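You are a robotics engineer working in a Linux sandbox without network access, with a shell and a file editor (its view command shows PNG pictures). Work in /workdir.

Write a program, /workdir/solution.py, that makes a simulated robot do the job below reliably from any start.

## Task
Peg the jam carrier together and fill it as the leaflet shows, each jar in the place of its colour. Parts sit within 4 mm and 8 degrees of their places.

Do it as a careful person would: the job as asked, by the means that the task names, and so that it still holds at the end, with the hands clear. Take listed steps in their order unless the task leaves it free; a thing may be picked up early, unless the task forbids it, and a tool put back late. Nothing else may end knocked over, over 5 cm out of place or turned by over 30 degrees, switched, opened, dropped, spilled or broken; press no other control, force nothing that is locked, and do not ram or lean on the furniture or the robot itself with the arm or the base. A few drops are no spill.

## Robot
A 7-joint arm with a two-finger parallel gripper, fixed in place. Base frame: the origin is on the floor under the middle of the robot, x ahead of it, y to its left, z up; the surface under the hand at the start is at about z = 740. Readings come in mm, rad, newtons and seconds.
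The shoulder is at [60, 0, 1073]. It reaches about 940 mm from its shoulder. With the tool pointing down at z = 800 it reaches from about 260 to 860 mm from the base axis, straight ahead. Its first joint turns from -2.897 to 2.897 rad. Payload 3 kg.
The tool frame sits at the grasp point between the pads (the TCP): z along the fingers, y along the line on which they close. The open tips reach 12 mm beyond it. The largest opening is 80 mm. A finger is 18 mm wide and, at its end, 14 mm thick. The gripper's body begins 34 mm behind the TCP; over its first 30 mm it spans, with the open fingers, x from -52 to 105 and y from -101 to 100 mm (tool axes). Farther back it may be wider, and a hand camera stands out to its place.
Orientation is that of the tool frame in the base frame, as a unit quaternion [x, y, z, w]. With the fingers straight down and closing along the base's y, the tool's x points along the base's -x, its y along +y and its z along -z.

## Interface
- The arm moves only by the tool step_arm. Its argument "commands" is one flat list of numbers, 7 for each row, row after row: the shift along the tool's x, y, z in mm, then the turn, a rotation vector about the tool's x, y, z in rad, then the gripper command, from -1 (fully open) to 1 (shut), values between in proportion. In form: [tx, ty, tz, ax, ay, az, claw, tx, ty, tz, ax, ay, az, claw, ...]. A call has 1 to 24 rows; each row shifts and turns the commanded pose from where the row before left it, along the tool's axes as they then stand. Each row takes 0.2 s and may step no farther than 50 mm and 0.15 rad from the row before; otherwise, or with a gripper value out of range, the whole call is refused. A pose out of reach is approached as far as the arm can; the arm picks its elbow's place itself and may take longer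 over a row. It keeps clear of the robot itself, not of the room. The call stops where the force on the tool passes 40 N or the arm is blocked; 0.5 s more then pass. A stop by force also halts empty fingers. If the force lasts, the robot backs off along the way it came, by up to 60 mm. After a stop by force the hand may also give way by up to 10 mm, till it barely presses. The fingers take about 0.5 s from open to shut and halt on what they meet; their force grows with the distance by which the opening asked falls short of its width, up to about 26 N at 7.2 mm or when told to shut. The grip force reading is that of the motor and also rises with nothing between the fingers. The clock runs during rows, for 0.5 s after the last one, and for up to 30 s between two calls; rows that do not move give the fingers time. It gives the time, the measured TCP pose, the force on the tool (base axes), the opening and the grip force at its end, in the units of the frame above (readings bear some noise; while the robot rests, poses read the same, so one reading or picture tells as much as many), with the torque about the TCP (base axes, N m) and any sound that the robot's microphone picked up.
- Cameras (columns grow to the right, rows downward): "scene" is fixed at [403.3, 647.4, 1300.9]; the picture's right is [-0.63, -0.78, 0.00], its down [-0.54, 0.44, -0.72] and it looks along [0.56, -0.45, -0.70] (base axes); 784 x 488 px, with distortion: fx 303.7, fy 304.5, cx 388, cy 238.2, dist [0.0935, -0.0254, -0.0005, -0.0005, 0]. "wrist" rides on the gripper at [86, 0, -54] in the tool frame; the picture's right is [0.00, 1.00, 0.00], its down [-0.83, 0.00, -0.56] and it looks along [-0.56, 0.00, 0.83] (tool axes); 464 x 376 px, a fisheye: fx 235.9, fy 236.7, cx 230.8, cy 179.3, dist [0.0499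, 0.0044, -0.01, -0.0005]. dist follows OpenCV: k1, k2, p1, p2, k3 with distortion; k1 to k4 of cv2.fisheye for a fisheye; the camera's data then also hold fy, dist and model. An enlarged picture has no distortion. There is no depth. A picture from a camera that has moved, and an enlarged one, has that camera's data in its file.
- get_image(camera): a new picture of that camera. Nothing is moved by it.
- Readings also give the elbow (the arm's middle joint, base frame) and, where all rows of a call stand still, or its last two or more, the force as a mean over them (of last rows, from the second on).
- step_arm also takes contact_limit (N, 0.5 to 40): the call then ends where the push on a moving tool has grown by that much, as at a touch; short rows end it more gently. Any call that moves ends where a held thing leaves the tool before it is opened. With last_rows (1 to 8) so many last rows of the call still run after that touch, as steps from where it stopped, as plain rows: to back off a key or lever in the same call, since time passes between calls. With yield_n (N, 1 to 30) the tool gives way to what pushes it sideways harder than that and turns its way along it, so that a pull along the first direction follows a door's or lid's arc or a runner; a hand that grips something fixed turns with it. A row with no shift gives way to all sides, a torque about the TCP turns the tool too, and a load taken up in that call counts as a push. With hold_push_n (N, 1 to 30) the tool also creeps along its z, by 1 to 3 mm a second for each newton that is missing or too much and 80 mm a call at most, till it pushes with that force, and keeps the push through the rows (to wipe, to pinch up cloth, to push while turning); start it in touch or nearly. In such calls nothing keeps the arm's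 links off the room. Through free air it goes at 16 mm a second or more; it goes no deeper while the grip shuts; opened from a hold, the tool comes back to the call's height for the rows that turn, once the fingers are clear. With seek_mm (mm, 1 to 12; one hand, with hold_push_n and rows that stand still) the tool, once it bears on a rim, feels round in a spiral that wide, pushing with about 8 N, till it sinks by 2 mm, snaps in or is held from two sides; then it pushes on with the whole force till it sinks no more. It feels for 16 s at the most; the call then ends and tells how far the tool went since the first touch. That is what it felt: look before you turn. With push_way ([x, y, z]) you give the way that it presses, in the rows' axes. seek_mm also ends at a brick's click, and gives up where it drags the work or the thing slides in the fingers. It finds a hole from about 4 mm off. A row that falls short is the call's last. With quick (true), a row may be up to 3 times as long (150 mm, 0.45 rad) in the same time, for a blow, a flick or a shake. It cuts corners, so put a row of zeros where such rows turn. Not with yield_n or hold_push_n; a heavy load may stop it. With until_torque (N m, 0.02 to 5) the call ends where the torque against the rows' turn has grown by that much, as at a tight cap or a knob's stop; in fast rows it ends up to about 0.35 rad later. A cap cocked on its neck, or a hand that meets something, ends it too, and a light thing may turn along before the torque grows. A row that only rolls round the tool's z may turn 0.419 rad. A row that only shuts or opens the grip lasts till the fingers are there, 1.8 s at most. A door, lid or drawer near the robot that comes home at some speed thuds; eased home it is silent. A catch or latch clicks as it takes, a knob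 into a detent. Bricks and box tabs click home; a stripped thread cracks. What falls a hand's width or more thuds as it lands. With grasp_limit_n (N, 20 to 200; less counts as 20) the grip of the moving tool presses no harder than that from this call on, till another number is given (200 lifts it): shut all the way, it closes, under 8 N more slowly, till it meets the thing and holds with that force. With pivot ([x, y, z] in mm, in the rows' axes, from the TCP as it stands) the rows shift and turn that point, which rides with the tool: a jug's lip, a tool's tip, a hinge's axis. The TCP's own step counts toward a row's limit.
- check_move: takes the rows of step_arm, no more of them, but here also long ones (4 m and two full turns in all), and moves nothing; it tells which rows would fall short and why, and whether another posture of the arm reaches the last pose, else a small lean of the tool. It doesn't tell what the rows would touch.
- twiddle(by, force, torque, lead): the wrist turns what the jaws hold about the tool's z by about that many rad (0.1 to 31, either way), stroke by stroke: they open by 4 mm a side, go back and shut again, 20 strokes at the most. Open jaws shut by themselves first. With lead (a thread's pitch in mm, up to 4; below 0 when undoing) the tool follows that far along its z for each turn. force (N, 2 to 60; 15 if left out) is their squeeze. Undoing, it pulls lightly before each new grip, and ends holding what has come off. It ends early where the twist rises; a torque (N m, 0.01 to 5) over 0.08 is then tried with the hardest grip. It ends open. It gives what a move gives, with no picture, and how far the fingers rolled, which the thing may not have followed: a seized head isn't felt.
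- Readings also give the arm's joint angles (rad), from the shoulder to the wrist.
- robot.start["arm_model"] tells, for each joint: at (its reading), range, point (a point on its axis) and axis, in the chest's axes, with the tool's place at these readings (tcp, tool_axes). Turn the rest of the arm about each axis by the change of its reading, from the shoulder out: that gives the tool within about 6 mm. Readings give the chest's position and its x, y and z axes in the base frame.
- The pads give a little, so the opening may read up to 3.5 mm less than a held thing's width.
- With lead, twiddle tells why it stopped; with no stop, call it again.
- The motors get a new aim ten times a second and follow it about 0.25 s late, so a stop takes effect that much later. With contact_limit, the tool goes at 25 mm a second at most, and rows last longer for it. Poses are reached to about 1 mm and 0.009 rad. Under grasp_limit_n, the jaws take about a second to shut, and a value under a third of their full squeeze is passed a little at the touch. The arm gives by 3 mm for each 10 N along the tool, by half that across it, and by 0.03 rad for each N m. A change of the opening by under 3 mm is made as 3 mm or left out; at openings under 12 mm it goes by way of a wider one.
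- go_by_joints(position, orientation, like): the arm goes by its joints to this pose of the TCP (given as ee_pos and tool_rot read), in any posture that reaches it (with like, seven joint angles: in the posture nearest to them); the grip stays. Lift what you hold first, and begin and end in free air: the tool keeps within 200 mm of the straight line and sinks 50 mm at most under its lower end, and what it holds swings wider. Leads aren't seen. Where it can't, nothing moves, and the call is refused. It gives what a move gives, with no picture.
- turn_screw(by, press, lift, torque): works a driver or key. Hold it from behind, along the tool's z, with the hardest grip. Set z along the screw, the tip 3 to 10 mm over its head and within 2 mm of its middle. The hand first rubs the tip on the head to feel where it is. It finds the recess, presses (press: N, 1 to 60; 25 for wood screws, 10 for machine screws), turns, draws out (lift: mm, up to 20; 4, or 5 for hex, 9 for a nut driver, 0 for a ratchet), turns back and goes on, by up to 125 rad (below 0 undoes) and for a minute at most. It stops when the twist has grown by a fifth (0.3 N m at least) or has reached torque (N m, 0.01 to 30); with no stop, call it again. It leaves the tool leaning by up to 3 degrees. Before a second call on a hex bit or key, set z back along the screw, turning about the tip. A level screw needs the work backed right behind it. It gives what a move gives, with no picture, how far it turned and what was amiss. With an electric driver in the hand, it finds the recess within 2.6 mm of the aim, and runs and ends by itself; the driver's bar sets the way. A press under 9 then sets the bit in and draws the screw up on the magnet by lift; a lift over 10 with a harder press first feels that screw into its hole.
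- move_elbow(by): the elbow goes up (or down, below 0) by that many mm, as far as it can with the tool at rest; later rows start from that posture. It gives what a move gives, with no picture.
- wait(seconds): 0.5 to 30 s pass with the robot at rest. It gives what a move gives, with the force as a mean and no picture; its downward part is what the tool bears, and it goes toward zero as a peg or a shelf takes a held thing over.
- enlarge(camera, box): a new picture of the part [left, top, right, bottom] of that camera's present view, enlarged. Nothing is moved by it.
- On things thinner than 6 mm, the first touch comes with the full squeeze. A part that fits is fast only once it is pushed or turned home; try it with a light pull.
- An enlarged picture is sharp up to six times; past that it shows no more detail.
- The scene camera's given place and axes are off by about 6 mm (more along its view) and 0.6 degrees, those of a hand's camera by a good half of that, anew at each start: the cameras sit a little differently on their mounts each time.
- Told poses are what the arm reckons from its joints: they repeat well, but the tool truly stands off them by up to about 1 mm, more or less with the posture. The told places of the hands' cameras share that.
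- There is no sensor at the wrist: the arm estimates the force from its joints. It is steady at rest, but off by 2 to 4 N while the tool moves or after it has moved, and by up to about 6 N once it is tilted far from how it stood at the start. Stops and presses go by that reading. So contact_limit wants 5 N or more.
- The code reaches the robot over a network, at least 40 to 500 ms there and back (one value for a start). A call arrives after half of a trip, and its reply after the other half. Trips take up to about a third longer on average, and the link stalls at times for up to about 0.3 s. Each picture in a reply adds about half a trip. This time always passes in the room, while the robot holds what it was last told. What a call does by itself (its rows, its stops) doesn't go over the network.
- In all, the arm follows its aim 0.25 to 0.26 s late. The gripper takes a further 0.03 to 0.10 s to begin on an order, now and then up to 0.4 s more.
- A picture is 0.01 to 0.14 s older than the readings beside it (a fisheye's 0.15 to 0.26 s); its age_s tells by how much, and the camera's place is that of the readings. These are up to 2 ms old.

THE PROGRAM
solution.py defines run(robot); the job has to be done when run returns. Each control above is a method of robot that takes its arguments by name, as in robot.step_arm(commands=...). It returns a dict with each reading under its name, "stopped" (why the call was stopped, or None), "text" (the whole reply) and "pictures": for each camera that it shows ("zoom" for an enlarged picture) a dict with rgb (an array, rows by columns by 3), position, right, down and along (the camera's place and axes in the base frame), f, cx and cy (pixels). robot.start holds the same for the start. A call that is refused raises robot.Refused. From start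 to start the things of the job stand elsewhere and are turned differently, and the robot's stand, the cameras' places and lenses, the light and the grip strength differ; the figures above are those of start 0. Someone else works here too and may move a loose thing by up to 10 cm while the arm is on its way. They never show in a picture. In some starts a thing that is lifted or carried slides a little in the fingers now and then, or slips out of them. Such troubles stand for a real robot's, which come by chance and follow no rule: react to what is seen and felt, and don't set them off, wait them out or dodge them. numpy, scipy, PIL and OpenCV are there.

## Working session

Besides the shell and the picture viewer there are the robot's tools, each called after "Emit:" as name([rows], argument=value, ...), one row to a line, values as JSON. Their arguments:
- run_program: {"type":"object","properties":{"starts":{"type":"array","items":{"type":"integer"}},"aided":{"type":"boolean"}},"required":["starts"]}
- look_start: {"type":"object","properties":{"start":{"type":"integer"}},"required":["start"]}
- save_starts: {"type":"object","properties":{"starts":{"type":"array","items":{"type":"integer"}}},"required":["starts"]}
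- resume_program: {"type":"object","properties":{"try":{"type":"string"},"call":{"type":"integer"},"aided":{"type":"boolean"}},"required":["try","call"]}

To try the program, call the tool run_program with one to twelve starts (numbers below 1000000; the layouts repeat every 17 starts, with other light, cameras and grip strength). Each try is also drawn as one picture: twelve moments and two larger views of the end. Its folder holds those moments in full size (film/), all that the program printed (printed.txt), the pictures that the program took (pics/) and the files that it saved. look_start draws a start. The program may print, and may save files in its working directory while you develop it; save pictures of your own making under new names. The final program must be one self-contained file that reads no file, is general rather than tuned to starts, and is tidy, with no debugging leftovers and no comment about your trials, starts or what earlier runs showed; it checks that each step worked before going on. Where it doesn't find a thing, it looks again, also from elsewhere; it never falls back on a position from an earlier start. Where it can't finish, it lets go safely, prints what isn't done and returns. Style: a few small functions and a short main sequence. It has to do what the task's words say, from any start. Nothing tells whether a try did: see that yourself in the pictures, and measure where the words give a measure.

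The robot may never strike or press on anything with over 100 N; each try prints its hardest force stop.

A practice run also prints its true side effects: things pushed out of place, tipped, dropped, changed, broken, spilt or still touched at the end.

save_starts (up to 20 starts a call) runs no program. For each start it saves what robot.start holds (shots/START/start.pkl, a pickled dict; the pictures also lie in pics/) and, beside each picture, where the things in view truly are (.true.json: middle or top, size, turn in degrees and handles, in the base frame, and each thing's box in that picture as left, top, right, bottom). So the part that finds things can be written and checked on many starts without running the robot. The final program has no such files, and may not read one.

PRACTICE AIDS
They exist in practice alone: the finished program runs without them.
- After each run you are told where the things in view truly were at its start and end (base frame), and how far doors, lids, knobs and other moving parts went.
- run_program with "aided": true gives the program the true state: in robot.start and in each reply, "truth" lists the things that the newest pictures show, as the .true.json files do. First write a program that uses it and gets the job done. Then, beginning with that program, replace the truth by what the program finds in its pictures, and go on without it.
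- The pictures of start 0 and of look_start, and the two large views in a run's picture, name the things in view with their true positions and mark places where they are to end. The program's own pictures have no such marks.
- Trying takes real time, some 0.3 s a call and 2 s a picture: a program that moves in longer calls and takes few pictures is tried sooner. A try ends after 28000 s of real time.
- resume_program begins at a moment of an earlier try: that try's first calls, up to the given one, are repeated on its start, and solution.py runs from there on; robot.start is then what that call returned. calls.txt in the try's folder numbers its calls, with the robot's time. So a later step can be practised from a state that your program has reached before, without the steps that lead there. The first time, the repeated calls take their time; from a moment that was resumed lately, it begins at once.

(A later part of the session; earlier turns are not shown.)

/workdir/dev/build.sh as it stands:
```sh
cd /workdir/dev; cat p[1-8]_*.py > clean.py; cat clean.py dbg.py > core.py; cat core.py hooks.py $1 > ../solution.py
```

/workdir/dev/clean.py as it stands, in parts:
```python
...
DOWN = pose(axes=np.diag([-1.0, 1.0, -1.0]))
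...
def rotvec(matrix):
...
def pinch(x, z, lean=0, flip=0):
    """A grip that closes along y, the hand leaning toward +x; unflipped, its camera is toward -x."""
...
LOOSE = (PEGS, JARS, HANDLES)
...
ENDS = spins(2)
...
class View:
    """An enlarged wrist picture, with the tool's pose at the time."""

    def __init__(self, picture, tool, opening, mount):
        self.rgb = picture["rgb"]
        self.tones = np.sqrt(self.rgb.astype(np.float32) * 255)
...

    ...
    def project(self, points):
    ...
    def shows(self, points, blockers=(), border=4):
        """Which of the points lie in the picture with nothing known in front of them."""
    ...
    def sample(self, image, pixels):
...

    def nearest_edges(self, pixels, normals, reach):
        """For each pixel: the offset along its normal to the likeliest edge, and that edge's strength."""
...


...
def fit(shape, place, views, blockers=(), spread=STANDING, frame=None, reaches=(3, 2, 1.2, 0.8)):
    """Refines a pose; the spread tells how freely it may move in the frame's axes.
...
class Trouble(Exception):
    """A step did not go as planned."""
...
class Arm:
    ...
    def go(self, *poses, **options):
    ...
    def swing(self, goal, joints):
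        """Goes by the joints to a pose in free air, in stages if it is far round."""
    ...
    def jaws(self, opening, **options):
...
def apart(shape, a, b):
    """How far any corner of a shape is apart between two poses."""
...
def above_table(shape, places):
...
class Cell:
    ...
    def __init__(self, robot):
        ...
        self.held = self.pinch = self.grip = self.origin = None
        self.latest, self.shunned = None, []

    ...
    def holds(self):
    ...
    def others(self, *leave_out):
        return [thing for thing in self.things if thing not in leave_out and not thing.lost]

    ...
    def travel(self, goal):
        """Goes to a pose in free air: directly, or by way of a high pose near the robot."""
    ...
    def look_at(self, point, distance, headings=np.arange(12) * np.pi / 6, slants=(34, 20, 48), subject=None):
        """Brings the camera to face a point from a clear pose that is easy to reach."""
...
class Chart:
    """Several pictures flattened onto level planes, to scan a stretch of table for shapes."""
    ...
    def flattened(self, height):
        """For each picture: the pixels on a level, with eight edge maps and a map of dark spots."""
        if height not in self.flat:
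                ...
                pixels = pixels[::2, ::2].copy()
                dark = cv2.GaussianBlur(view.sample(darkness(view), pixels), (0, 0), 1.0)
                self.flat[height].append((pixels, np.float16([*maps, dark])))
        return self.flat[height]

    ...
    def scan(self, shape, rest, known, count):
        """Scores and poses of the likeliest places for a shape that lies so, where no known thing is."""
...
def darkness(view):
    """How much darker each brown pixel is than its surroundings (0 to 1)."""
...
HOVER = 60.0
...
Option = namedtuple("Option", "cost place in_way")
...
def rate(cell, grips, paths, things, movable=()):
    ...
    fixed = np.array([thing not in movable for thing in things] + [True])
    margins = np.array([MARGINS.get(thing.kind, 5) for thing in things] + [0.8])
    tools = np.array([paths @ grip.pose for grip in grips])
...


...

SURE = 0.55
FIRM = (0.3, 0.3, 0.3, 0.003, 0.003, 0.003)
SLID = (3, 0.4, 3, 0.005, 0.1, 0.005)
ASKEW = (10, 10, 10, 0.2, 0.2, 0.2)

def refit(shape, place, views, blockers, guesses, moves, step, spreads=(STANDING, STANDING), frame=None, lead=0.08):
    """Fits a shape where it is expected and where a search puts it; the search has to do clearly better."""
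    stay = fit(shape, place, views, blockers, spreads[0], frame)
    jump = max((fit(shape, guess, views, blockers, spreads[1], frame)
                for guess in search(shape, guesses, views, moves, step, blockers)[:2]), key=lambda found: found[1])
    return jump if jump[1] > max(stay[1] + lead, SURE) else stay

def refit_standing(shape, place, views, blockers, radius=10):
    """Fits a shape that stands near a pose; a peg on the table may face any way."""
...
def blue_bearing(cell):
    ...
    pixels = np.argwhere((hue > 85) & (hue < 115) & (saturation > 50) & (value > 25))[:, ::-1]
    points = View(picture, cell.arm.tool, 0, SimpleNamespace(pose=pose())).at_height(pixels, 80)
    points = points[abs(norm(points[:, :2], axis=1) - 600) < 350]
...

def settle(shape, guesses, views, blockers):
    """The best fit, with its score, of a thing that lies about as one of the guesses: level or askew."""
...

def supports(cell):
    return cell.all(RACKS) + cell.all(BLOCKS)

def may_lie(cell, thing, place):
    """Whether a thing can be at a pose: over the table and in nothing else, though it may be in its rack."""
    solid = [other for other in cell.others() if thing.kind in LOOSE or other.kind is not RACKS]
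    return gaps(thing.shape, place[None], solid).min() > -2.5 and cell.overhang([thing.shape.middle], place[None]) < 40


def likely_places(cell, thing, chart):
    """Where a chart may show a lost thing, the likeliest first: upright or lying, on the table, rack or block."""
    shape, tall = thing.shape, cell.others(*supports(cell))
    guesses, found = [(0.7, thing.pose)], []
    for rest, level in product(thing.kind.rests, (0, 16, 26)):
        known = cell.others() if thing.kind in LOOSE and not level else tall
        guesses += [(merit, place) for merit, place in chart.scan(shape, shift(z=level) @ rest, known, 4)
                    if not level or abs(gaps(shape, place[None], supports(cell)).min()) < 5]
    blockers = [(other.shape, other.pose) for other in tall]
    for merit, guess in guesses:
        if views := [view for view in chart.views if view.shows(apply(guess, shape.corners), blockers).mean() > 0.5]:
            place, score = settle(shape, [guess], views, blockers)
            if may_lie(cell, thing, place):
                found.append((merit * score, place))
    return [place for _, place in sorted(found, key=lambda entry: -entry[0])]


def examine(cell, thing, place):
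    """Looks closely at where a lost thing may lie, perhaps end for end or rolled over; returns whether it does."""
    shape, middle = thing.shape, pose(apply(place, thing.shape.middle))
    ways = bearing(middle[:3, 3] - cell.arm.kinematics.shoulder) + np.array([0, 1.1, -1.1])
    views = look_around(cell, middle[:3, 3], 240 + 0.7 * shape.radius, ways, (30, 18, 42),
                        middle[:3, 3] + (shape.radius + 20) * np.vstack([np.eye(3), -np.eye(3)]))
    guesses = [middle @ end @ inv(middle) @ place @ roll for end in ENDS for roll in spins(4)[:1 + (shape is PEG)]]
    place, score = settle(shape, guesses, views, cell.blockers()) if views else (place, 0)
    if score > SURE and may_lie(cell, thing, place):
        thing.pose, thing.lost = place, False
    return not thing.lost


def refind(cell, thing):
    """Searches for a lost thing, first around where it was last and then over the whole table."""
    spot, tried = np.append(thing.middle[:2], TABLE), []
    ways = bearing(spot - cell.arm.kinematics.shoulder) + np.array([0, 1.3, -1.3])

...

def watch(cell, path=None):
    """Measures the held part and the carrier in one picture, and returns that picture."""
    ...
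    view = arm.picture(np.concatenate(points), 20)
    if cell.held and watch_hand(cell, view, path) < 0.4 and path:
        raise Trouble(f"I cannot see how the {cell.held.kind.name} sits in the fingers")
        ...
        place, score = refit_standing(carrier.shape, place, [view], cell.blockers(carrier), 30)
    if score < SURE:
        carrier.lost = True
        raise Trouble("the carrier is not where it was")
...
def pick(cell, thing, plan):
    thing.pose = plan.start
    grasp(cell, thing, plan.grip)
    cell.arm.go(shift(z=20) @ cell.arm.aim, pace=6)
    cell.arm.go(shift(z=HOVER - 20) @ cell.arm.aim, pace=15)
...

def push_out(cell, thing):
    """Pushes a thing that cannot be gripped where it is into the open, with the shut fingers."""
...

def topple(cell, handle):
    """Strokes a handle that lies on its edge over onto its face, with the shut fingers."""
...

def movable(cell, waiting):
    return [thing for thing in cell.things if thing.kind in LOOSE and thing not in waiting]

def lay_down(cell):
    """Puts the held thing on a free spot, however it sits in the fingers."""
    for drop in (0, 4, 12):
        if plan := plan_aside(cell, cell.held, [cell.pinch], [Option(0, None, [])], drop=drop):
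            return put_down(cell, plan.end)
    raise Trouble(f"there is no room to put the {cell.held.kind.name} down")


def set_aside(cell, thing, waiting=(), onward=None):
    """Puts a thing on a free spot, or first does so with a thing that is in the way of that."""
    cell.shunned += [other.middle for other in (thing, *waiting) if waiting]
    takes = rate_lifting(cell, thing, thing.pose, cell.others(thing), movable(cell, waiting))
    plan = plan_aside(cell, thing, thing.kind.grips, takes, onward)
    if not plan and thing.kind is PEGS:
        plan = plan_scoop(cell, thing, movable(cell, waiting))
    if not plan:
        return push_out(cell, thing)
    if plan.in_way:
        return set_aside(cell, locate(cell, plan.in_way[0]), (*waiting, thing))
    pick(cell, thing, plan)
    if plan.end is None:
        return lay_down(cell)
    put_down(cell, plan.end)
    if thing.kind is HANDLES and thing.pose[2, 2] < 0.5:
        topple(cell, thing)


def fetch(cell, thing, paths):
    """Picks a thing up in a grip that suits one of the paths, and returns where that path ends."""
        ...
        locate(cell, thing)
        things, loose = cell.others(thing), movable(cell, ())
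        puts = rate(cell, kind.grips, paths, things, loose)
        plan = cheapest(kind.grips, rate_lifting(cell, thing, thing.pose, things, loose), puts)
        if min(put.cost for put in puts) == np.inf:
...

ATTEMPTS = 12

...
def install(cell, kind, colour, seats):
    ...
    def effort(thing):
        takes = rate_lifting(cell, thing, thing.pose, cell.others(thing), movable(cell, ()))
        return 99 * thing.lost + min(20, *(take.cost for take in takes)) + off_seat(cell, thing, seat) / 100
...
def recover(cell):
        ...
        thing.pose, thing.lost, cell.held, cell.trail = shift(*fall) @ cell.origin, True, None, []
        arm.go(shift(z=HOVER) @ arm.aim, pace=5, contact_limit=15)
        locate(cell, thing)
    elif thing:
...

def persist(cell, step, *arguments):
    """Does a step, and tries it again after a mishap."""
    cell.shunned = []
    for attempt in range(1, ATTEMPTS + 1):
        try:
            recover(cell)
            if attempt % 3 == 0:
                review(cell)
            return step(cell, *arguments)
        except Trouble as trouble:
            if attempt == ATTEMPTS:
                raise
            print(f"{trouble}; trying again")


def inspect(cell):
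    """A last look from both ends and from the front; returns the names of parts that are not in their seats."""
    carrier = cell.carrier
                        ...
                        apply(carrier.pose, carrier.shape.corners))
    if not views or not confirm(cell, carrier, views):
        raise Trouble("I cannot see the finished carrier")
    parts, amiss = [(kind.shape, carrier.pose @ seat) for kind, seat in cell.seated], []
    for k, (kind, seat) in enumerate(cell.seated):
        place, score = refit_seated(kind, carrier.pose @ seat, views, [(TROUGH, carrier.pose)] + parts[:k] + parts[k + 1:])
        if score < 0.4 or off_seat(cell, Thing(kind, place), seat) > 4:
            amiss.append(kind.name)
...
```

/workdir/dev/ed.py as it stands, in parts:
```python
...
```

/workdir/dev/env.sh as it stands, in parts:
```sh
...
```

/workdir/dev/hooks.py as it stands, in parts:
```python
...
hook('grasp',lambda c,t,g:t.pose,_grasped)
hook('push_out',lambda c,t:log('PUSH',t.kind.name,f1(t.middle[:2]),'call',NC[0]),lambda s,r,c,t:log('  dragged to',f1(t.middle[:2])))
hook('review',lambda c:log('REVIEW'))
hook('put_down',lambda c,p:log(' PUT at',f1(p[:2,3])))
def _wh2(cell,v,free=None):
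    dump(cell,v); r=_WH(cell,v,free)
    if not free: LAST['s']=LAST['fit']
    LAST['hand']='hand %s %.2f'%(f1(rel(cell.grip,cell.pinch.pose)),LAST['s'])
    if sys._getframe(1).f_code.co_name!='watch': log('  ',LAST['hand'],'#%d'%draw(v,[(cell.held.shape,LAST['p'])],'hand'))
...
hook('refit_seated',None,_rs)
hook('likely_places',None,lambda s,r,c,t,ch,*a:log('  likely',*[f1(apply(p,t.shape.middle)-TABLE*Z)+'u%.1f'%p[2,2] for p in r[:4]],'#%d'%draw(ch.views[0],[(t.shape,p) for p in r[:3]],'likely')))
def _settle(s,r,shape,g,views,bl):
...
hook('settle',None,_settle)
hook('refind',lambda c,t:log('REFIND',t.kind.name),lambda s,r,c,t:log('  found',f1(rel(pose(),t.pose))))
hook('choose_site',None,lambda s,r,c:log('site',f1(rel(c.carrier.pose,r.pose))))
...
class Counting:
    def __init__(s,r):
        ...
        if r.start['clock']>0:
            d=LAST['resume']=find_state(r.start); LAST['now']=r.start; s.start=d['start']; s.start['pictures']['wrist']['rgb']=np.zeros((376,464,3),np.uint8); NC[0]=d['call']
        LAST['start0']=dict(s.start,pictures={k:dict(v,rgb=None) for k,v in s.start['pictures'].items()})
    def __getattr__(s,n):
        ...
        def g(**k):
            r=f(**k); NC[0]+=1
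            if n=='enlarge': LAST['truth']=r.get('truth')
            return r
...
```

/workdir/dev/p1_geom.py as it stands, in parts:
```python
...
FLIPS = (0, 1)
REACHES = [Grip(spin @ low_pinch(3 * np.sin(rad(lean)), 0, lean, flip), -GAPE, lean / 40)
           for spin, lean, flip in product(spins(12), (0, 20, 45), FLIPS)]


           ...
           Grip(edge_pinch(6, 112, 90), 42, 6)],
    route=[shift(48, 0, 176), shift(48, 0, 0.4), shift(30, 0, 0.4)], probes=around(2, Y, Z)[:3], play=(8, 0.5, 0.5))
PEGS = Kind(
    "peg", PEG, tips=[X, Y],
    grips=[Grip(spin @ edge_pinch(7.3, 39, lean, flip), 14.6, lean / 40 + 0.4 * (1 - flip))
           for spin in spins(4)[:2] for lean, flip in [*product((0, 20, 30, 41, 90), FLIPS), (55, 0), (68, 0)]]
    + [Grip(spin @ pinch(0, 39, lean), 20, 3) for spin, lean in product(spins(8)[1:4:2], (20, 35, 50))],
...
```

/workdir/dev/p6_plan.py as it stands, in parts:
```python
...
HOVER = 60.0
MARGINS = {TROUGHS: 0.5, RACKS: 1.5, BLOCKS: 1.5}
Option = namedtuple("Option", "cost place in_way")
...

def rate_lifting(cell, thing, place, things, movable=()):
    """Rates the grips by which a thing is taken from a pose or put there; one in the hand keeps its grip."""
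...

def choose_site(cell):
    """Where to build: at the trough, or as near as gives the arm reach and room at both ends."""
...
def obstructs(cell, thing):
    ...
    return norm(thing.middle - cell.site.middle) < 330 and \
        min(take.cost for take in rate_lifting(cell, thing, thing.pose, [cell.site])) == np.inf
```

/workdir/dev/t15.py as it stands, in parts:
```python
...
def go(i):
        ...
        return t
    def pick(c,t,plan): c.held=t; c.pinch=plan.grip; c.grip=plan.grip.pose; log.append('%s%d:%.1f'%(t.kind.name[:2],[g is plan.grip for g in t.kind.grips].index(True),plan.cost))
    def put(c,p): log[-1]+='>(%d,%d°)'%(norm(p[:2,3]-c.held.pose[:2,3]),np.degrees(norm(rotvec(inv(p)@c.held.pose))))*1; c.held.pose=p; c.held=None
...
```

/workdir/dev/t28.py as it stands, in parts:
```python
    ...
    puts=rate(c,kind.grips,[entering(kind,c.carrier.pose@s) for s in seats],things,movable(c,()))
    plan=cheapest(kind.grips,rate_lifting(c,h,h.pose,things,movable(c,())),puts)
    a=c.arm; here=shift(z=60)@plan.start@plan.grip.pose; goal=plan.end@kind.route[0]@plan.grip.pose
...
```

```bash
cd /workdir/dev; . ./env.sh; cat > /tmp/e.py <<'EOF'
from ed import *
sub('p1_geom.py','''REACHES = [Grip(spin @ low_pinch(3 * np.sin(rad(lean)), 0, lean, flip), -GAPE, lean / 40)
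           for spin, lean, flip in product(spins(12), (0, 20, 45), FLIPS)]
''','')
sub('p1_geom.py','''    grips=[Grip(spin @ edge_pinch(7.3, 39, lean, flip), 14.6, lean / 40 + 0.4 * (1 - flip))
           for spin in spins(4)[:2] for lean, flip in [*product((0, 20, 30, 41, 90), FLIPS), (55, 0), (68, 0)]]''',
'''    grips=[Grip(spin @ edge_pinch(7.3, 39 + 4 * (lean == 41), lean, flip), 14.6, lean / 40 + 0.4 * (1 - flip))
           for spin in spins(4)[:2] for lean, flip in [*product((0, 20, 30, 41, 90), FLIPS), (55, 0), (68, 0)]]''')
sub('p1_geom.py','''    route=[shift(48, 0, 176), shift(48, 0, 0.4), shift(30, 0, 0.4)], probes=around(2, Y, Z)[:3], play=(8, 0.5, 0.5))''',
'''    route=[shift(48, 0, 176), shift(48, 0, 0.4), shift(30, 0, 0.4)], play=(8, 0.5, 0.5),
    probes=[shift(z=-1), shift(y=2), shift(y=-2), shift(z=1.5)])''')
between('p6_plan.py','def rate_lifting','def choose_site','''def rate_lifting(cell, kind, grips, place, things, movable=()):
    """Rates grips by which a thing of a kind is taken from a pose or put there."""
    return rate(cell, grips, [lifting(place @ spin) for spin in kind.turns], things, movable)


def rate_taking(cell, thing, movable):
    return rate_lifting(cell, thing.kind, thing.kind.grips, thing.pose, cell.others(thing), movable)


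def cheapest(grips, takes, puts):
    """The best plan to take a part and to put it somewhere in one and the same grip."""
    return min((Plan(grip.cost + take.cost + put.cost, take.place, grip, put.place, take.in_way + put.in_way)
                for grip, take, put in zip(grips, takes, puts)), key=lambda plan: plan.cost)


def makeshift_grips(thing):
    """Pinches of a thing as it lies: from above or leaning, across any part of it that is narrow enough."""
    grips, axes = [], thing.pose[:3, :3].T
    for across in [unit(np.cross(Z, axes[2])), axes[2]] if thing.kind is JARS else axes:
        if abs(across[2]) > 0.7 or norm(across) < 0.5:
            continue
        along = unit(np.cross(across, Z))
        frame = inv(thing.pose) @ pose(thing.middle, np.column_stack([along, across, np.cross(along, across)]))
        points = apply(inv(frame), thing.shape.skin)
        first, last = points[:, 0].min(), points[:, 0].max()
        for x in np.linspace(first + 1, last - 1, int(np.clip((last - first) / 24, 1, 5)) * 2 + 1):
            low, high = (bound(points[abs(points[:, 0] - x) < 9], axis=0) for bound in (np.min, np.max))
            if high[1] - low[1] < 67 and high[2] - low[2] > 5:
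                depth = max(low[2], high[2] - 38) + np.clip((high[2] - low[2] - 8) / 2, 0, 2.5)
                grips += [Grip(frame @ shift(y=(low[1] + high[1]) / 2) @ low_pinch(x + lean / 9, depth, lean, flip),
                               high[1] - low[1], 2 + abs(lean) / 20 + 4 * abs(x) / (last - first))
                          for lean, flip in product((0, 20, -20, 42, -42), FLIPS)]
    return grips


def free_spots(cell, thing, rest):
    """Poses on a few spots of open table, away from its edge and from the carrier's site, and easy to reach."""
    kind, shoulder = thing.kind, cell.arm.kinematics.shoulder[:2]
    yaws = np.arange(0, 2 * np.pi / (len(kind.turns) if rest[2, 2] > 0.5 else 1), np.pi / 8 if kind is HANDLES else np.pi / 4)
    places = np.array([on_table(*spot, bearing(spot - shoulder) + yaw) @ rest for yaw in yaws
                       for spot in (cell.site.pose[:3, 3] + slides(700, 35))[:, :2]
                       if 320 < norm(spot - shoulder) < 740])
    places = places[cell.overhang(kind.shape.corners, places) < 0]
    room = gaps(kind.shape, places, cell.others(thing) + [Thing(TROUGHS, cell.site.pose, ELBOW_ROOM)], 70.0)
    room = np.minimum(room[:, :-1].min(1), room[:, -1] + 25 * (room[:, -1] > 5))
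    spots = (places @ inv(rest))[:, :2, 3]
    merit = (room + np.minimum(110, -cell.overhang(kind.shape.corners, places)) / 2.5
             - abs(norm(spots - shoulder, axis=1) - 500) / 8 - norm(spots - thing.middle[:2], axis=1) / 20)
    for spot in cell.shunned:
        merit -= np.maximum(0, 180 - norm(spots - spot[:2], axis=1)) / 3
    chosen, taken = [], []
    for k in np.argsort(-merit):
        nearest = min((norm(spots[k] - spot) for spot in taken), default=np.inf)
        if room[k] > 14 and (nearest < 1 or nearest > 100 and len(taken) < 5):
            taken += [spots[k]] * (nearest > 1).item() if taken else [spots[k]]
            chosen.append((places[k], (merit.max() - merit[k]) / 30))
    return chosen


def plan_aside(cell, thing, grips, takes, onward=None, rests=None):
    """The first move of the best chain that takes a thing from free spot to free spot, gripping it anew each time.

    The chain ends in a usual grip; onward tells what each of these costs for what is to follow. None if there is none.
    """
    kind, things, table, firsts = thing.kind, cell.others(thing) + [cell.site], [], []
    usable = [k for k in np.argsort([grip.cost + take.cost for grip, take in zip(grips, takes)]) if takes[k].cost < np.inf]
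    grips, takes = [grips[k] for k in usable[:16]], [takes[k] for k in usable[:16]]
    for rest in (rests or kind.rests) if grips else ():
        for place, drawback in free_spots(cell, thing, rest):
            options = rate_lifting(cell, kind, [*grips, *kind.grips], place, things)
            firsts.append(cheapest(grips, takes, options))
            table.append([drawback + grip.cost + option.cost for grip, option in zip(kind.grips, options[len(grips):])])
        to_go = np.zeros(len(kind.grips)) if onward is None else np.array([put.cost for put in onward])
        for _ in range(3 if table else 0):
            from_spot = (table + to_go).min(1) + 10
            to_go = np.minimum(to_go, (table + from_spot[:, None]).min(0))
        if table and (totals := from_spot + [plan.cost for plan in firsts]).min() < np.inf:
            return firsts[totals.argmin()]
    return None


''')
sub('p6_plan.py','''            taken += [spots[k]] * (nearest > 1).item() if taken else [spots[k]]
''','''            taken += [spots[k]] if nearest > 1 else []
''')
sub('p6_plan.py',"rate_lifting(cell, thing, thing.pose, [cell.site])","rate_lifting(cell, thing.kind, thing.kind.grips, thing.pose, [cell.site])")
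EOF
python3 /tmp/e.py; sh build.sh; cat > t33.py <<'EOF'
# coverage of peg recovery: random lying pegs near where pegs stand
from t28 import *
rng=np.random.default_rng(int(sys.argv[1])); out=[]
cases=(('024_start5',18),('024_start1',5),('024_start2',4),('024_start9',17),('024_start11',3),('024_start8',6),('024_start6',5),('024_start4',3),('026_start10',4),('026_start14',3),('026_start0',4),('026_start15',6))
for run,n in cases[int(sys.argv[1])%2::2]:
    c=cell_of(run,n); cnt=0; print('\n',run,end=': ')
    while cnt<8:
        pg=rng.choice(c.all(PEGS)); old=pg.pose; things=c.others(pg)
        k=rng.integers(2); xy=old[:2,3]+rng.normal(0,45,2); ok=False
        for lev in (0,16,26):
            place=on_table(*xy,rng.uniform(0,6.28))@shift(z=lev)@PEGS.rests[2-k]
            g=gaps(PEG,place[None],things,60.)[0]
            if g.min()>-0.5 and (lev==0 or min(t.shape.depth(apply(inv(t.pose),[*xy,TABLE+lev-3])) for t in supports(c))<0): ok=True; break
        if not ok or c.overhang(PEG.corners,place[None])[0]>30: continue
        cnt+=1; pg.pose=place; t0=time.time(); mv=movable(c,(pg,))
        a=rate_taking(c,pg,mv); G=makeshift_grips(pg); b=rate(c,G,[lifting(place)],things,mv)
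        r='U' if min(o.cost for o in a)<np.inf else 'M' if min(o.cost for o in b)<np.inf else '-'
        if r=='-':
            for ang in (25,-25,50,-50):
                mid=pose(pg.middle); pg.pose=mid@turn(Z*rad(ang))@inv(mid)@place
                G=[g._replace(width=min(66,g.width+52*abs(np.sin(rad(ang))))) for g in makeshift_grips(pg) if g.width<20 and abs(g.pose[2,3]-26)<12]
                if min(o.cost for o in rate(c,G,[lifting(pg.pose)],things,mv))<np.inf: r='S'; break
        out.append(r); print(r+('' if r in'UM' else '(%s %d r%d l%d)'%(things[g.argmin()].kind.name[:4],g.min(),norm(xy-(60,0)),lev)),end=' ',flush=True); pg.pose=old
print({k:out.count(k) for k in set(out)})
EOF
(python3 t33.py 0 > /tmp/o0 2>&1 & python3 t33.py 1 > /tmp/o1 2>&1; wait); cat /tmp/o0 /tmp/o1
```

```text
 024_start5: U U U U U U U U 
 024_start2: -(peg  1 r772 l0) -(trou 60 r904 l0) -(peg  10 r848 l0) U U M -(trou 60 r926 l0) U 
 024_start11: U -(leaf 2 r808 l0) M S(peg 57 r881 l0) U U U U 
 024_start6: -(trou 60 r906 l0) U U U U M M M 
 026_start10: M M -(trou 11 r519 l0) -(leaf 3 r753 l0) U U M U 
 026_start0: U U M M S(peg  30 r845 l0) M U U {'U': 27, '-': 8, 'S': 2, 'M': 11}

 024_start1: M U M -(leaf 0 r797 l0) -(leaf 0 r816 l0) U M -(trou 4 r639 l0) 
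 024_start9: U U M U U U U -(leaf 26 r868 l0) 
 024_start8: U M M M U U U U 
 024_start4: U U M M U M U U Traceback (most recent call last):
  File "/workdir/dev/t33.py", line 6, in <module>
    c=cell_of(run,n); cnt=0; print('\n',run,end=': ')
  File "/workdir/dev/t28.py", line 5, in cell_of
    d=state(run,n); i=int(run.split('start')[1]); st=d['start']
  File "/workdir/dev/pv.py", line 7, in state
    t=Thing(K[nm],p); t.colour,t.lost=c,l; T.append(t)
            ~^^^^
KeyError: 'junk'
```

```bash
cd /workdir/dev; . ./env.sh; cat > /tmp/e.py <<'EOF'
from ed import *
between('p6_plan.py','def makeshift_grips','def free_spots','''def makeshift_grips(thing):
    """Pinches of a thing as it lies: from above or leaning, across any part of it that is narrow enough."""
    grips, axes, skin = [], thing.pose[:3, :3].T, thing.shape.skin
    for across in [unit(np.cross(Z, axes[2])), axes[2]] if thing.kind is JARS else axes:
        if abs(across[2]) > 0.7 or norm(across) < 0.5:
            continue
        along = unit(np.cross(across, Z))
        frame = inv(thing.pose) @ pose(thing.middle, np.column_stack([along, across, np.cross(along, across)]))
        low, high = (bound(apply(inv(frame), skin), axis=0) for bound in (np.min, np.max))
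        floor, length = max(low[2] + 1.5, high[2] - 38), high[0] - low[0]
        for x, lean, flip in product(np.linspace(low[0], high[0], int(np.clip(length / 24, 2, 5)) * 2 + 1),
                                     (0, 20, -20, 38, -38, 55, -55), FLIPS):
            tool = frame @ low_pinch(x, floor, lean, flip)
            points = apply(inv(tool), skin)
            between = points[(abs(points[:, 0]) < 9) & (abs(points[:, 2]) < 11), 1]
            ends = [(abs(between - end) < 1.5).sum() for end in np.sort(between)[[0, -1]]] if len(between) else [0]
            if min(ends) > 2 and np.ptp(between) < 67:
                grips.append(Grip(tool @ shift(y=(between.min() + between.max()) / 2), np.ptp(between),
                                  2 + abs(lean) / 20 + 4 * abs(x) / length + 6 / min(ends)))
    return grips


''')
sub('p6_plan.py','MARGINS = {TROUGHS: 0.5, RACKS: 1.5, BLOCKS: 1.5}','MARGINS = {TROUGHS: 0.5, RACKS: 1.5, BLOCKS: 1.5, LEAFLETS: 1.5}')
sub('pv.py',"t=Thing(K[nm],p)","t=Thing(K.get(nm,PEGS),p)")
sub('t33.py',"        if r=='-':\n            for ang","        if r=='-': pickle.dump((run,n,c.things.index(pg),place),open('/tmp/pg%s_%d.pkl'%(sys.argv[1],len(out)),'wb'))\n        if 0:\n            for ang")
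sub('t33.py',"'(%s %d r%d l%d)'%(","'#%d(%s %d r%d l%d)'%(len(out)-1,")
EOF
python3 /tmp/e.py; sh build.sh; (python3 t33.py 0 > /tmp/o0 2>&1 & python3 t33.py 1 > /tmp/o1 2>&1; wait); cat /tmp/o0 /tmp/o1; cat t27.py | head -20
```

```text
 024_start5: U U U U U U U U 
 024_start2: M -#9(trou 60 r904 l0) -#10(peg  10 r848 l0) U U M -#14(trou 60 r926 l0) U 
 024_start11: U M M -#19(peg 57 r881 l0) U U U U 
 024_start6: -#24(trou 60 r906 l0) U U U U M M -#31(leaf 35 r875 l0) 
 026_start10: M -#33(rack 5 r544 l0) -#34(trou 11 r519 l0) M U U M U 
 026_start0: U U M M -#44(peg  30 r845 l0) M U U {'-': 9, 'U': 27, 'M': 12}

 024_start1: M U M -#3(leaf 0 r797 l0) -#4(leaf 0 r816 l0) U M -#7(trou 4 r639 l0) 
 024_start9: U U U U U U U -#15(leaf 26 r868 l0) 
 024_start8: U M M M U U U U 
 024_start4: U U M M U M U U 
 026_start14: M M U M M M M U 
 026_start15: M U U U U M U U {'-': 4, 'U': 27, 'M': 17}
import core,sys
from data import *
K={k.name:k for k in (TROUGHS,BOARDS,JARS,HANDLES,RACKS,BLOCKS,LEAFLETS,SHORTS,LONGS,PEGS)}
def loadfail(i):
    L,outline,site=pickle.load(open(f'/tmp/fail{i}.pkl','rb')); cell=Cell(Fake(i)); cell.outline=outline
    for n,p,c,l,s in L:
        t=Thing(K[n],p,None if n!='trough' else s); t.colour=c; t.lost=l; cell.things.append(t)
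    cell.carrier=cell.things[0]; cell.site=Thing(TROUGHS,site,FINISHED); return cell
def topview(cell,extra=(),f='/tmp/a.png'):
    im=np.full((900,900,3),255,np.uint8); px=lambda p:np.int32(np.c_[600-p[:,1]*.6,700-p[:,0]*.6]*1)
    for (shape,place),col in [((t.shape,t.pose),(0,0,0)) for t in cell.others()]+[((FOOTING,cell.site.pose),(0,0,255)),((ELBOW_ROOM,cell.site.pose),(200,200,255))]+[(e,(0,160,0)) for e in extra]:
        for pc in apply(place,shape.pieces): cv2.polylines(im,[cv2.convexHull(px(pc))],True,col,1)
    g=np.array([[x,y,0] for x in range(-400,1100,6) for y in range(-600,1000,6)]); e=(g[:,:2]@cell.outline[:,:2].T+cell.outline[:,2]).max(1)
    for q in px(g[abs(e)<3]): cv2.circle(im,tuple(map(int,q)),1,(255,0,0),-1)
    cv2.circle(im,tuple(map(int,px(cell.arm.kinematics.shoulder[None])[0])),8,(0,0,0),-1); cv2.imwrite(f,im)
if __name__=='__main__':
    cell=loadfail(5); h=cell.all(HANDLES)[0]
    takes=rate_lifting(cell,h,h.pose,cell.others(h),movable(cell,()))
    print([(round(t.cost,1),[x.kind.name for x in t.in_way]) for t in takes])
    for rest in h.kind.rests: F=free_spots(cell,h,rest); print(len(F))
```

```bash
cd /workdir/dev; . ./env.sh; cat > /tmp/t.py <<'EOF'
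from t28 import *
ims=[]
for tag in ('0_33','0_34','1_3','1_7','0_10','0_44'):
    run,n,k,place=pickle.load(open(f'/tmp/pg{tag}.pkl','rb')); c=cell_of(run,n); pg=c.things[k]; pg.pose=place
    im=np.full((420,420,3),255,np.uint8); m=pg.middle; px=lambda p:np.int32(np.c_[210-(p[:,1]-m[1])*1.1,210-(p[:,0]-m[0])*1.1])
    for t in c.others():
        for pc in apply(t.pose,t.shape.pieces): cv2.polylines(im,[cv2.convexHull(px(pc))],True,(0,0,255) if t is pg else (0,0,0),1)
    cv2.line(im,(210,210),tuple(map(int,px(c.arm.kinematics.shoulder[None])[0])),(0,200,0),1)
    G=makeshift_grips(pg); things=c.others(pg); tools=np.array([place@g.pose for g in G]); j,s=c.arm.kinematics.solve(tools)
    best=[]
    for g,T,jj,ss in zip(G,tools,j,s):
        if ss<np.inf:
            r=c.room(T[None],jj[None],g.width+GAPE,things)[0]; best.append((round(r.min(),1),([t.kind.name for t in things]+['table'])[r.argmin()],round(g.width),round(np.degrees(np.arccos(-T[2,2])))))
    print(tag,len(G),len(best),sorted(best)[::-1][:4]); cv2.putText(im,tag,(5,15),0,.5,(0,0,0)); ims.append(im)
cv2.imwrite('/tmp/a.png',np.vstack([np.hstack(ims[:3]),np.hstack(ims[3:])]))
EOF
python3 /tmp/t.py
```

```text
0_33 134 111 [(np.float64(0.3), 'long divider', 52, 20), (np.float64(0.3), 'long divider', 52, 20), (np.float64(0.2), 'long divider', 52, 20), (np.float64(0.2), 'long divider', 8, 20)]
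0_34 134 103 [(np.float64(-3.2), 'table', 52, 20), (np.float64(-3.2), 'table', 52, 20), (np.float64(-3.2), 'table', 52, 20), (np.float64(-3.2), 'table', 52, 20)]
1_3 134 63 [(np.float64(-8.4), 'peg', 14, 20), (np.float64(-8.4), 'peg', 14, 20), (np.float64(-9.9), 'leaflet', 14, 20), (np.float64(-9.9), 'leaflet', 14, 20)]
1_7 134 96 [(np.float64(-2.2), 'trough', 52, 0), (np.float64(-2.2), 'trough', 52, 0), (np.float64(-3.6), 'trough', 52, 20), (np.float64(-4.4), 'peg block', 52, 38)]
0_10 134 17 [(np.float64(-3.2), 'table', 14, 20), (np.float64(-3.2), 'table', 14, 20), (np.float64(-4.5), 'peg block', 14, 20), (np.float64(-8.1), 'peg block', 14, 20)]
0_44 134 21 [(np.float64(-13.8), 'trough', 52, 20), (np.float64(-13.9), 'trough', 52, 20), (np.float64(-14.0), 'trough', 52, 20), (np.float64(-14.0), 'trough', 52, 20)]
```

View /tmp/a.png

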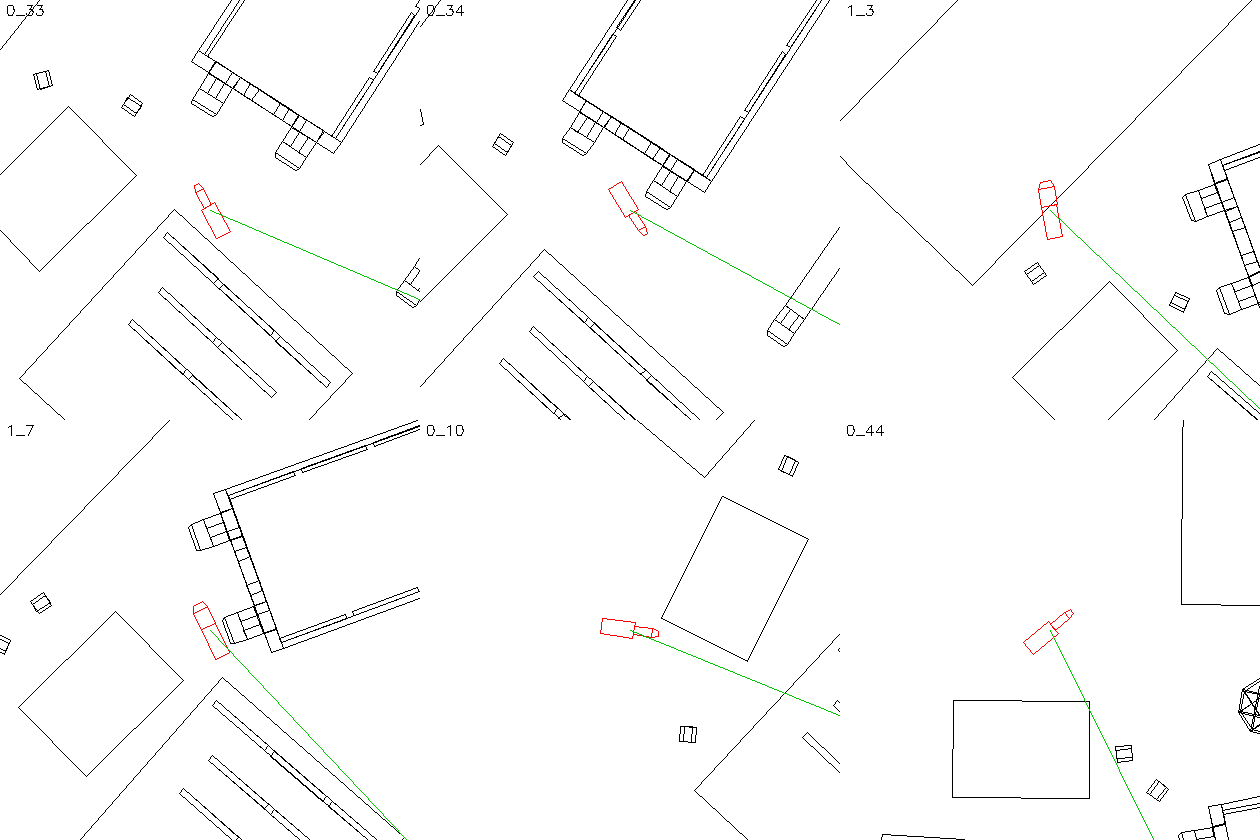

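```bash
cd /workdir/dev; . ./env.sh; cat > /tmp/e.py <<'EOF'
from ed import *
sub('p6_plan.py','MARGINS = {TROUGHS: 0.5, RACKS: 1.5, BLOCKS: 1.5, LEAFLETS: 1.5}','MARGINS = {TROUGHS: 0.5, PEGS: 5, JARS: 5, HANDLES: 5}')
sub('p6_plan.py','MARGINS.get(thing.kind, 5)','MARGINS.get(thing.kind, 1.5)')

# ---- pictures
sub('p2_view.py','''    """An enlarged wrist picture, with the tool's pose at the time."""

    def __init__(self, picture, tool, opening, mount):
        self.rgb = picture["rgb"]''','''    """An enlarged picture, with the tool's pose at the time."""

    def __init__(self, picture, tool, opening, mount=SimpleNamespace(pose=pose())):
        self.rgb, self.changes = picture["rgb"], None''')
sub('p2_view.py','''    def nearest_edges(''','''    def compare(self, earlier):
        """Notes how much each pixel differs (0 to 1) from an earlier picture taken from the same place."""
        new, old = (cv2.GaussianBlur(view.tones, (0, 0), 1.0) for view in (self, earlier))
        near = np.ones((3, 3))
        excess = np.maximum(new - cv2.dilate(old, near), cv2.erode(old, near) - new).max(2)
        self.changes = np.clip((excess - 2) / 6, 0, 1)

    def nearest_edges(''')
sub('p5_find.py','''                dark = cv2.GaussianBlur(view.sample(darkness(view), pixels), (0, 0), 1.0)
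                self.flat[height].append((pixels, np.float16([*maps, dark])))''','''                spots = view.sample(darkness(view) if view.changes is None else view.changes, pixels)
                if view.changes is not None:
                    maps = maps * cv2.dilate(spots, np.ones((5, 5)))
                self.flat[height].append((pixels, np.float16([*maps, cv2.GaussianBlur(spots, (0, 0), 1.0)])))''')
sub('p5_find.py','with eight edge maps and a map of dark spots."""','with eight edge maps and a map of dark or changed spots."""')
open('p3_arm.py','a').write('''
    def overview(self, points):
        """An enlarged picture of the scene camera that holds the points, as far as it shows them."""
        whole = View(self.robot.start["pictures"]["scene"], self.tool, self.width)
        pixels = whole.project(points)
        part = np.clip([*pixels.min(0) - 20, *pixels.max(0) + 20], (0, 0, 40, 40), [*whole.size - 41, *whole.size - 1])
        picture = self.robot.enlarge(camera="scene", box=[int(n) for n in part])["pictures"]["zoom"]
        return View(picture, self.tool, self.width)
''')
sub('p4_cell.py','self.latest, self.shunned = None, []','self.latest, self.before, self.shunned = None, None, []')
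sub('p4_cell.py','''        return [thing for thing in self.things if thing not in leave_out and not thing.lost]''',
'''        """The things whose places are known; the carrier always counts, as it is never far off."""
        return [thing for thing in self.things if thing not in leave_out and (thing is self.carrier or not thing.lost)]''')

# ---- looking
sub('p7_look.py','''    stay = fit(shape, place, views, blockers, spreads[0], frame)
''','''    stay = fit(shape, place, views, blockers, spreads[0], frame)
    if stay[1] + lead > 0.97:
        return stay
''')
sub('p7_look.py','View(picture, cell.arm.tool, 0, SimpleNamespace(pose=pose()))','View(picture, cell.arm.tool, 0)')
sub('p7_look.py','SURE = 0.55\n','SURE, LIKELY = 0.55, 0.4\n')
between('p7_look.py','def may_lie','def watch(cell','''def may_lie(cell, thing, place):
    """Whether a thing can be at a pose: over the table and in nothing else, though it may be in its rack."""
    solid = [other for other in cell.others(thing) if thing.kind in LOOSE or other.kind is not RACKS]
    return gaps(thing.shape, place[None], solid).min() > -2.5 and cell.overhang([thing.shape.middle], place[None]) < 45


def likely_places(cell, thing, chart):
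    """Where a chart may show a lost thing, the likeliest first: upright or lying, on the table or on something."""
    shape, tall, under = thing.shape, cell.others(thing, *supports(cell)), supports(cell)
    guesses, found = [(0.6, thing.pose)], []
    for rest, level in product(thing.kind.rests, (0,) if thing is cell.carrier else (0, 16, 25)):
        known = cell.others(thing) if thing.kind in LOOSE and not level else tall
        if chart.views[0].changes is not None:
            known, under = [], cell.others(thing)
        guesses += [(merit, place) for merit, place in chart.scan(shape, shift(z=level) @ rest, known, 4)
                    if not level or abs(gaps(shape, place[None], under).min()) < 5]
    blockers = [(other.shape, other.pose) for other in tall]
    for merit, guess in guesses:
        if views := [view for view in chart.views if view.shows(apply(guess, shape.corners), blockers).mean() > 0.4]:
            place, score = settle(shape, [guess], views, blockers)
            if score > 0.25 and may_lie(cell, thing, place):
                found.append((merit * score, place))
    return [place for _, place in sorted(found, key=lambda entry: -entry[0])]


def examine(cell, thing, places):
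    """Looks closely at where a lost thing may lie, perhaps end for end or rolled over; returns whether it does."""
    shape, middle = thing.shape, apply(places[0], thing.shape.middle)
    ways = bearing(middle - cell.arm.kinematics.shoulder) + np.array([0, 1.1, -1.1])
    views = look_around(cell, middle, 240 + 0.7 * shape.radius, ways, (30, 18, 42),
                        middle + (shape.radius + 25) * np.vstack([np.eye(3), -np.eye(3)]))
    guesses = []
    for place in places:
        centre = pose(apply(place, shape.middle))
        guesses += [centre @ end @ inv(centre) @ place @ roll for end in ENDS for roll in spins(4)[:1 + (shape is PEG)]]
    fits = [settle(shape, [guess], views, cell.blockers(thing)) for guess in guesses if views]
    for place, score in sorted(fits, key=lambda entry: -entry[1]):
        if score > (LIKELY if thing is cell.carrier else SURE) and may_lie(cell, thing, place):
            thing.pose, thing.lost = place, False
            break
    return not thing.lost


def remember(cell, thing):
    """Keeps pictures of the table round a thing that is about to be taken, to tell where it went if it slips."""
    arm = cell.arm
    points = np.concatenate([spot + slides(220, 110) for spot in (thing.middle, cell.carrier.middle)])
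    cell.before = SimpleNamespace(thing=thing, tool=arm.aim, joints=arm.joints, opening=arm.opening, points=points,
                                  views=[arm.picture(), arm.overview(points)])


def charts(cell, thing):
    """Charts in which to search for a lost thing: of what has changed, of its surroundings, of the whole table."""
    arm, before, spot = cell.arm, cell.before, np.append(thing.middle[:2], TABLE)
    if before and before.thing is thing:
        with suppress(Trouble):
            arm.jaws(before.opening)
            cell.travel(before.tool)
            arm.swing(before.tool, before.joints)
            for view, earlier, radius in zip([arm.picture(), arm.overview(before.points)], before.views, (300, 520)):
                view.compare(earlier)
                yield Chart([view], spot, radius)
    ways = bearing(spot - arm.kinematics.shoulder) + np.array([0, 1.3, -1.3])
    if views := look_around(cell, spot, 300 + thing.shape.radius / 2, ways, (25, 15, 38)):
        yield Chart(views, spot, 260)
    if views := sweep(cell):
        yield chart_of(views)


def refind(cell, thing):
    """Searches for a lost thing and returns it."""
    tried = []
    for chart in charts(cell, thing):
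        places = likely_places(cell, thing, chart)
        for _ in range(2):
            places = [place for place in places if all(
                apart(thing.shape, place @ spin, other) > 10 for other in tried for spin in thing.kind.turns)]
            near = [place for place in places if norm(apply(place - places[0], thing.shape.middle)) < 35][:4]
            tried += near
            if near and examine(cell, thing, near):
                return thing
    raise Trouble(f"I cannot find the {thing.kind.name}")


def locate(cell, thing):
    """Takes a close look at a thing, searches for it if it is not where it was, and returns it."""
    searched = thing.lost and refind(cell, thing)
    slants = (45, 35, 25) if thing.kind is PEGS else (30, 18, 42)
    cell.look_at(thing.middle, 250 + 0.6 * thing.shape.radius, slants=slants, subject=thing)
    views = [cell.arm.picture(apply(thing.pose, thing.shape.corners), 22)]
    if not searched and not confirm(cell, thing, views):
        thing.lost = True
        return locate(cell, thing)
    if thing.kind is JARS and thing.colour != (colour := lid_colour(cell, thing, views)):
        thing.colour = colour
        raise Trouble(f"that jar turns out to be {colour}")
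    return thing


def watch_hand(cell, view, path=None):
    """Corrects the grip for how the held part sits, and returns how well it shows.

    In free air, with a path ahead, it also makes sure that the hand can still follow that path.
    """
    part, tool = cell.held, view.tool
    if not cell.holds():
        raise Trouble(f"the {part.kind.name} has slipped out of the fingers")
    place, step = tool @ inv(cell.grip), 2.5 / norm(part.shape.corners - cell.grip[:3, 3], axis=1).max()
    plumb = part.kind is JARS and place[2, 2] > 0.95
    guesses = [tool @ turn(Y * angle) @ inv(cell.grip) for angle in ([0] if plumb else np.arange(-0.35, 0.35, step))]
    lead = (0.17 if part.kind in (PEGS, JARS) else 0.07) + (0 if path else 0.12)
    place, score = refit(part.shape, place, [view], cell.blockers(part), guesses,
                         slides(28, 1.3, tool[:3, 0], tool[:3, 2]), 1.3, (FIRM, SANK if plumb else SLID), tool, lead)
    if score > SURE:
        part.pose, cell.grip = place, inv(place) @ tool
    slide = inv(cell.pinch.pose) @ cell.grip
    if path and (norm(slide[:3, 3]) > 4.5 or norm(rotvec(slide)) > 0.1):
        cell.pinch = cell.pinch._replace(pose=cell.grip)
        if rate(cell, [cell.pinch], [path], cell.others(part))[0].cost == np.inf:
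            raise Trouble(f"the {part.kind.name} has slid in the fingers")
    return score


''')
sub('p7_look.py','SLID = (3, 0.4, 3, 0.005, 0.1, 0.005)\n','SANK = (3, 0.4, 3, 0.005, 0.005, 0.005)\nSLID = (3, 0.4, 3, 0.005, 0.1, 0.005)\n')
sub('p7_look.py','watch_hand(cell, view, path) < 0.4 and path','watch_hand(cell, view, path) < LIKELY and path')
sub('p7_look.py','''    if score < SURE:
        carrier.lost = True''','''    if score < LIKELY:
        carrier.lost = True''')
between('p7_look.py','def settle','def supports','''def settle(shape, guess, views, blockers):
    """The best fit, with its score, of a thing that lies about as guessed: level or askew."""
    place, score = refit_standing(shape, guess, views, blockers, 20)
    askew, better = fit(shape, place, views, blockers, ASKEW, pose(apply(place, shape.middle)), (8, 6, 4, 3, 2, 1))
    return (askew, better - 0.08) if better - 0.08 > score and above_table(shape, askew[None])[0] > -2 else (place, score)


''')
sub('p7_look.py','settle(shape, [guess], views, blockers)','settle(shape, guess, views, blockers)')
sub('p7_look.py','settle(shape, [guess], views, cell.blockers(thing))','settle(shape, guess, views, cell.blockers(thing))')

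# ---- main
sub('p8_main.py','''    thing.pose = plan.start
    grasp(''','''    thing.pose = plan.start
    remember(cell, thing)
    grasp(''')
between('p8_main.py','def push_out','def topple','')
between('p8_main.py','def lay_down','def fetch','''def lay_down(cell):
    """Puts the held thing on a free spot: in one of its rests or, failing that, as it hangs from the hand."""
    thing, hanging = cell.held, DOWN @ inv(cell.pinch.pose)
    hanging = shift(z=max(14, -apply(hanging, thing.shape.corners)[:, 2].min())) @ hanging
    plan = plan_aside(cell, thing, [cell.pinch], [Option(0, None, [])], rests=[*thing.kind.rests, hanging])
    if not plan:
        raise Trouble(f"there is no room to put the {thing.kind.name} down")
    put_down(cell, plan.end)


def set_aside(cell, thing, waiting=(), onward=None):
    """Puts a thing on a free spot, or first does so with a thing that is in the way of that."""
    cell.shunned += [other.middle for other in (thing, *waiting) if waiting]
    loose = movable(cell, waiting)
    plan = plan_aside(cell, thing, thing.kind.grips, rate_taking(cell, thing, loose), onward)
    if not plan and (grips := makeshift_grips(thing)):
        plan = plan_aside(cell, thing, grips, rate(cell, grips, [lifting(thing.pose)], cell.others(thing), loose), onward)
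    if not plan:
        raise Trouble(f"I find no way to take the {thing.kind.name}")
    if plan.in_way:
        return set_aside(cell, locate(cell, plan.in_way[0]), (*waiting, thing))
    pick(cell, thing, plan)
    put_down(cell, plan.end)
    if thing.kind is HANDLES and thing.pose[2, 2] < 0.5:
        topple(cell, thing)


''')
sub('p8_main.py','''        things, loose = cell.others(thing), movable(cell, ())
        puts = rate(cell, kind.grips, paths, things, loose)
        plan = cheapest(kind.grips, rate_lifting(cell, thing, thing.pose, things, loose), puts)''','''        puts = rate(cell, kind.grips, paths, cell.others(thing), movable(cell))
        plan = cheapest(kind.grips, rate_taking(cell, thing, movable(cell)), puts)''')
sub('p8_main.py','def movable(cell, waiting):','def movable(cell, waiting=()):')
sub('p8_main.py','takes = rate_lifting(cell, thing, thing.pose, cell.others(thing), movable(cell, ()))','takes = rate_taking(cell, thing, movable(cell))')
s=open('p8_main.py').read().replace('movable(cell, ())','movable(cell)'); open('p8_main.py','w').write(s)
between('p8_main.py','def persist','def inspect','''def persist(cell, step, *arguments):
    """Does a step, and tries it again after a mishap, unless the same one keeps coming."""
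    cell.shunned, troubles = [], []
    while True:
        try:
            recover(cell)
            if len(troubles) % 3 == 2:
                review(cell)
            return step(cell, *arguments)
        except Trouble as trouble:
            troubles.append(str(trouble))
            if len(troubles) == ATTEMPTS or troubles.count(str(trouble)) == REPEATS:
                raise
            print(f"{trouble}; trying again")


''')
sub('p8_main.py','ATTEMPTS = 12','ATTEMPTS, REPEATS = 12, 4')
sub('p8_main.py','''        arm.go(shift(z=HOVER) @ arm.aim, pace=5, contact_limit=15)
        locate(cell, thing)''','''        arm.follow([shift(z=HOVER) @ arm.aim], pace=5, contact_limit=15)
        refind(cell, thing)''')
sub('p8_main.py','''        if score < 0.4 or off_seat''','''        if score < LIKELY or off_seat''')
sub('p8_main.py','''    if not views or not confirm(cell, carrier, views):
        raise Trouble("I cannot see the finished carrier")
''','''    if not views:
        raise Trouble("I cannot see the finished carrier")
    confirm(cell, carrier, views)
''')

# ---- hooks
sub('hooks.py',"hook('push_out',lambda c,t:log('PUSH',t.kind.name,f1(t.middle[:2]),'call',NC[0]),lambda s,r,c,t:log('  dragged to',f1(t.middle[:2])))\n","")
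sub('hooks.py',"    if not free: LAST['s']=LAST['fit']\n","")
between('hooks.py',"hook('likely_places'","hook('refind'",'''def _lp(s,r,c,t,ch):
    v=ch.views[0]; n=draw(v,[(t.shape,p) for p in r[:3]],'likely')
    if v.changes is not None:
        cv2.imwrite('chg_%03d.jpg'%n,np.hstack([v.rgb[...,::-1],np.uint8(np.dstack([v.changes*255]*3))]))
        pickle.dump(dict(new=v.rgb,old=[o.rgb for o in c.before.views]),open('chg_%03d.pkl'%n,'wb'))
    log('  likely','chg' if v.changes is not None else len(ch.views),*[f1(apply(p,t.shape.middle)-TABLE*Z)+'u%.1f'%p[2,2] for p in r[:4]],'#%d'%n)
hook('likely_places',None,_lp)
def _settle(s,r,shape,g,views,bl): LAST['ex']=max(LAST.get('ex') or (r,views),(r,views),key=lambda e:e[0][1])
hook('settle',None,_settle)
def _ex(s,r,c,t,places):
    if LAST.get('ex'): (p,sc),views=LAST['ex']; log('  examine %.2f'%sc,f1(apply(p,t.shape.middle)),'u%.2f'%p[2,2],'#%d'%draw(views[0],[(t.shape,p)],'examine'),len(views),'call',NC[0])
hook('examine',lambda *a:LAST.update(ex=None),_ex)
''')
sub('hooks.py',"log('  found',f1(rel(pose(),t.pose))))","log('  found',f1(t.middle),'u%.2f'%t.pose[2,2]))")
sub('hooks.py',"s.start['pictures']['wrist']['rgb']=np.zeros((376,464,3),np.uint8);","s.start['pictures']['wrist']['rgb']=np.zeros((376,464,3),np.uint8); s.start['pictures']['scene']['rgb']=np.zeros((488,784,3),np.uint8);")
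sub('hooks.py',"            r=f(**k); NC[0]+=1\n            if n=='enlarge':","            if time.time()-T0>LAST.get('cap',4800): print('TIME CAP'); raise SystemExit\n            r=f(**k); NC[0]+=1\n            if n=='enlarge' and k['camera']=='wrist':")
EOF
python3 /tmp/e.py; sh build.sh; sed -i 's/rate_lifting(c,h,h.pose,things,movable(c,()))/rate_taking(c,h,movable(c))/' t28.py; sed -i 's/\[g is plan.grip for g in t.kind.grips\].index(True)/[*(g is plan.grip for g in t.kind.grips),True].index(True)/' t15.py; python3 -m pyflakes clean.py 2>&1 | head; (python3 t15.py 0 1 2 3 4 5 6 7 8 > /tmp/o0 2>&1 & python3 t15.py 9 10 11 12 13 14 15 16 > /tmp/o1 2>&1; wait); cat /tmp/o0 /tmp/o1 | sed -e 's/:[0-9.]*//g' | cut -c1-260
```

```text
python3.13: No module named pyflakes
Still running in the background as job /tmp/bash_jobs.1000/c0eb1c1df382 (pid 8896).
```

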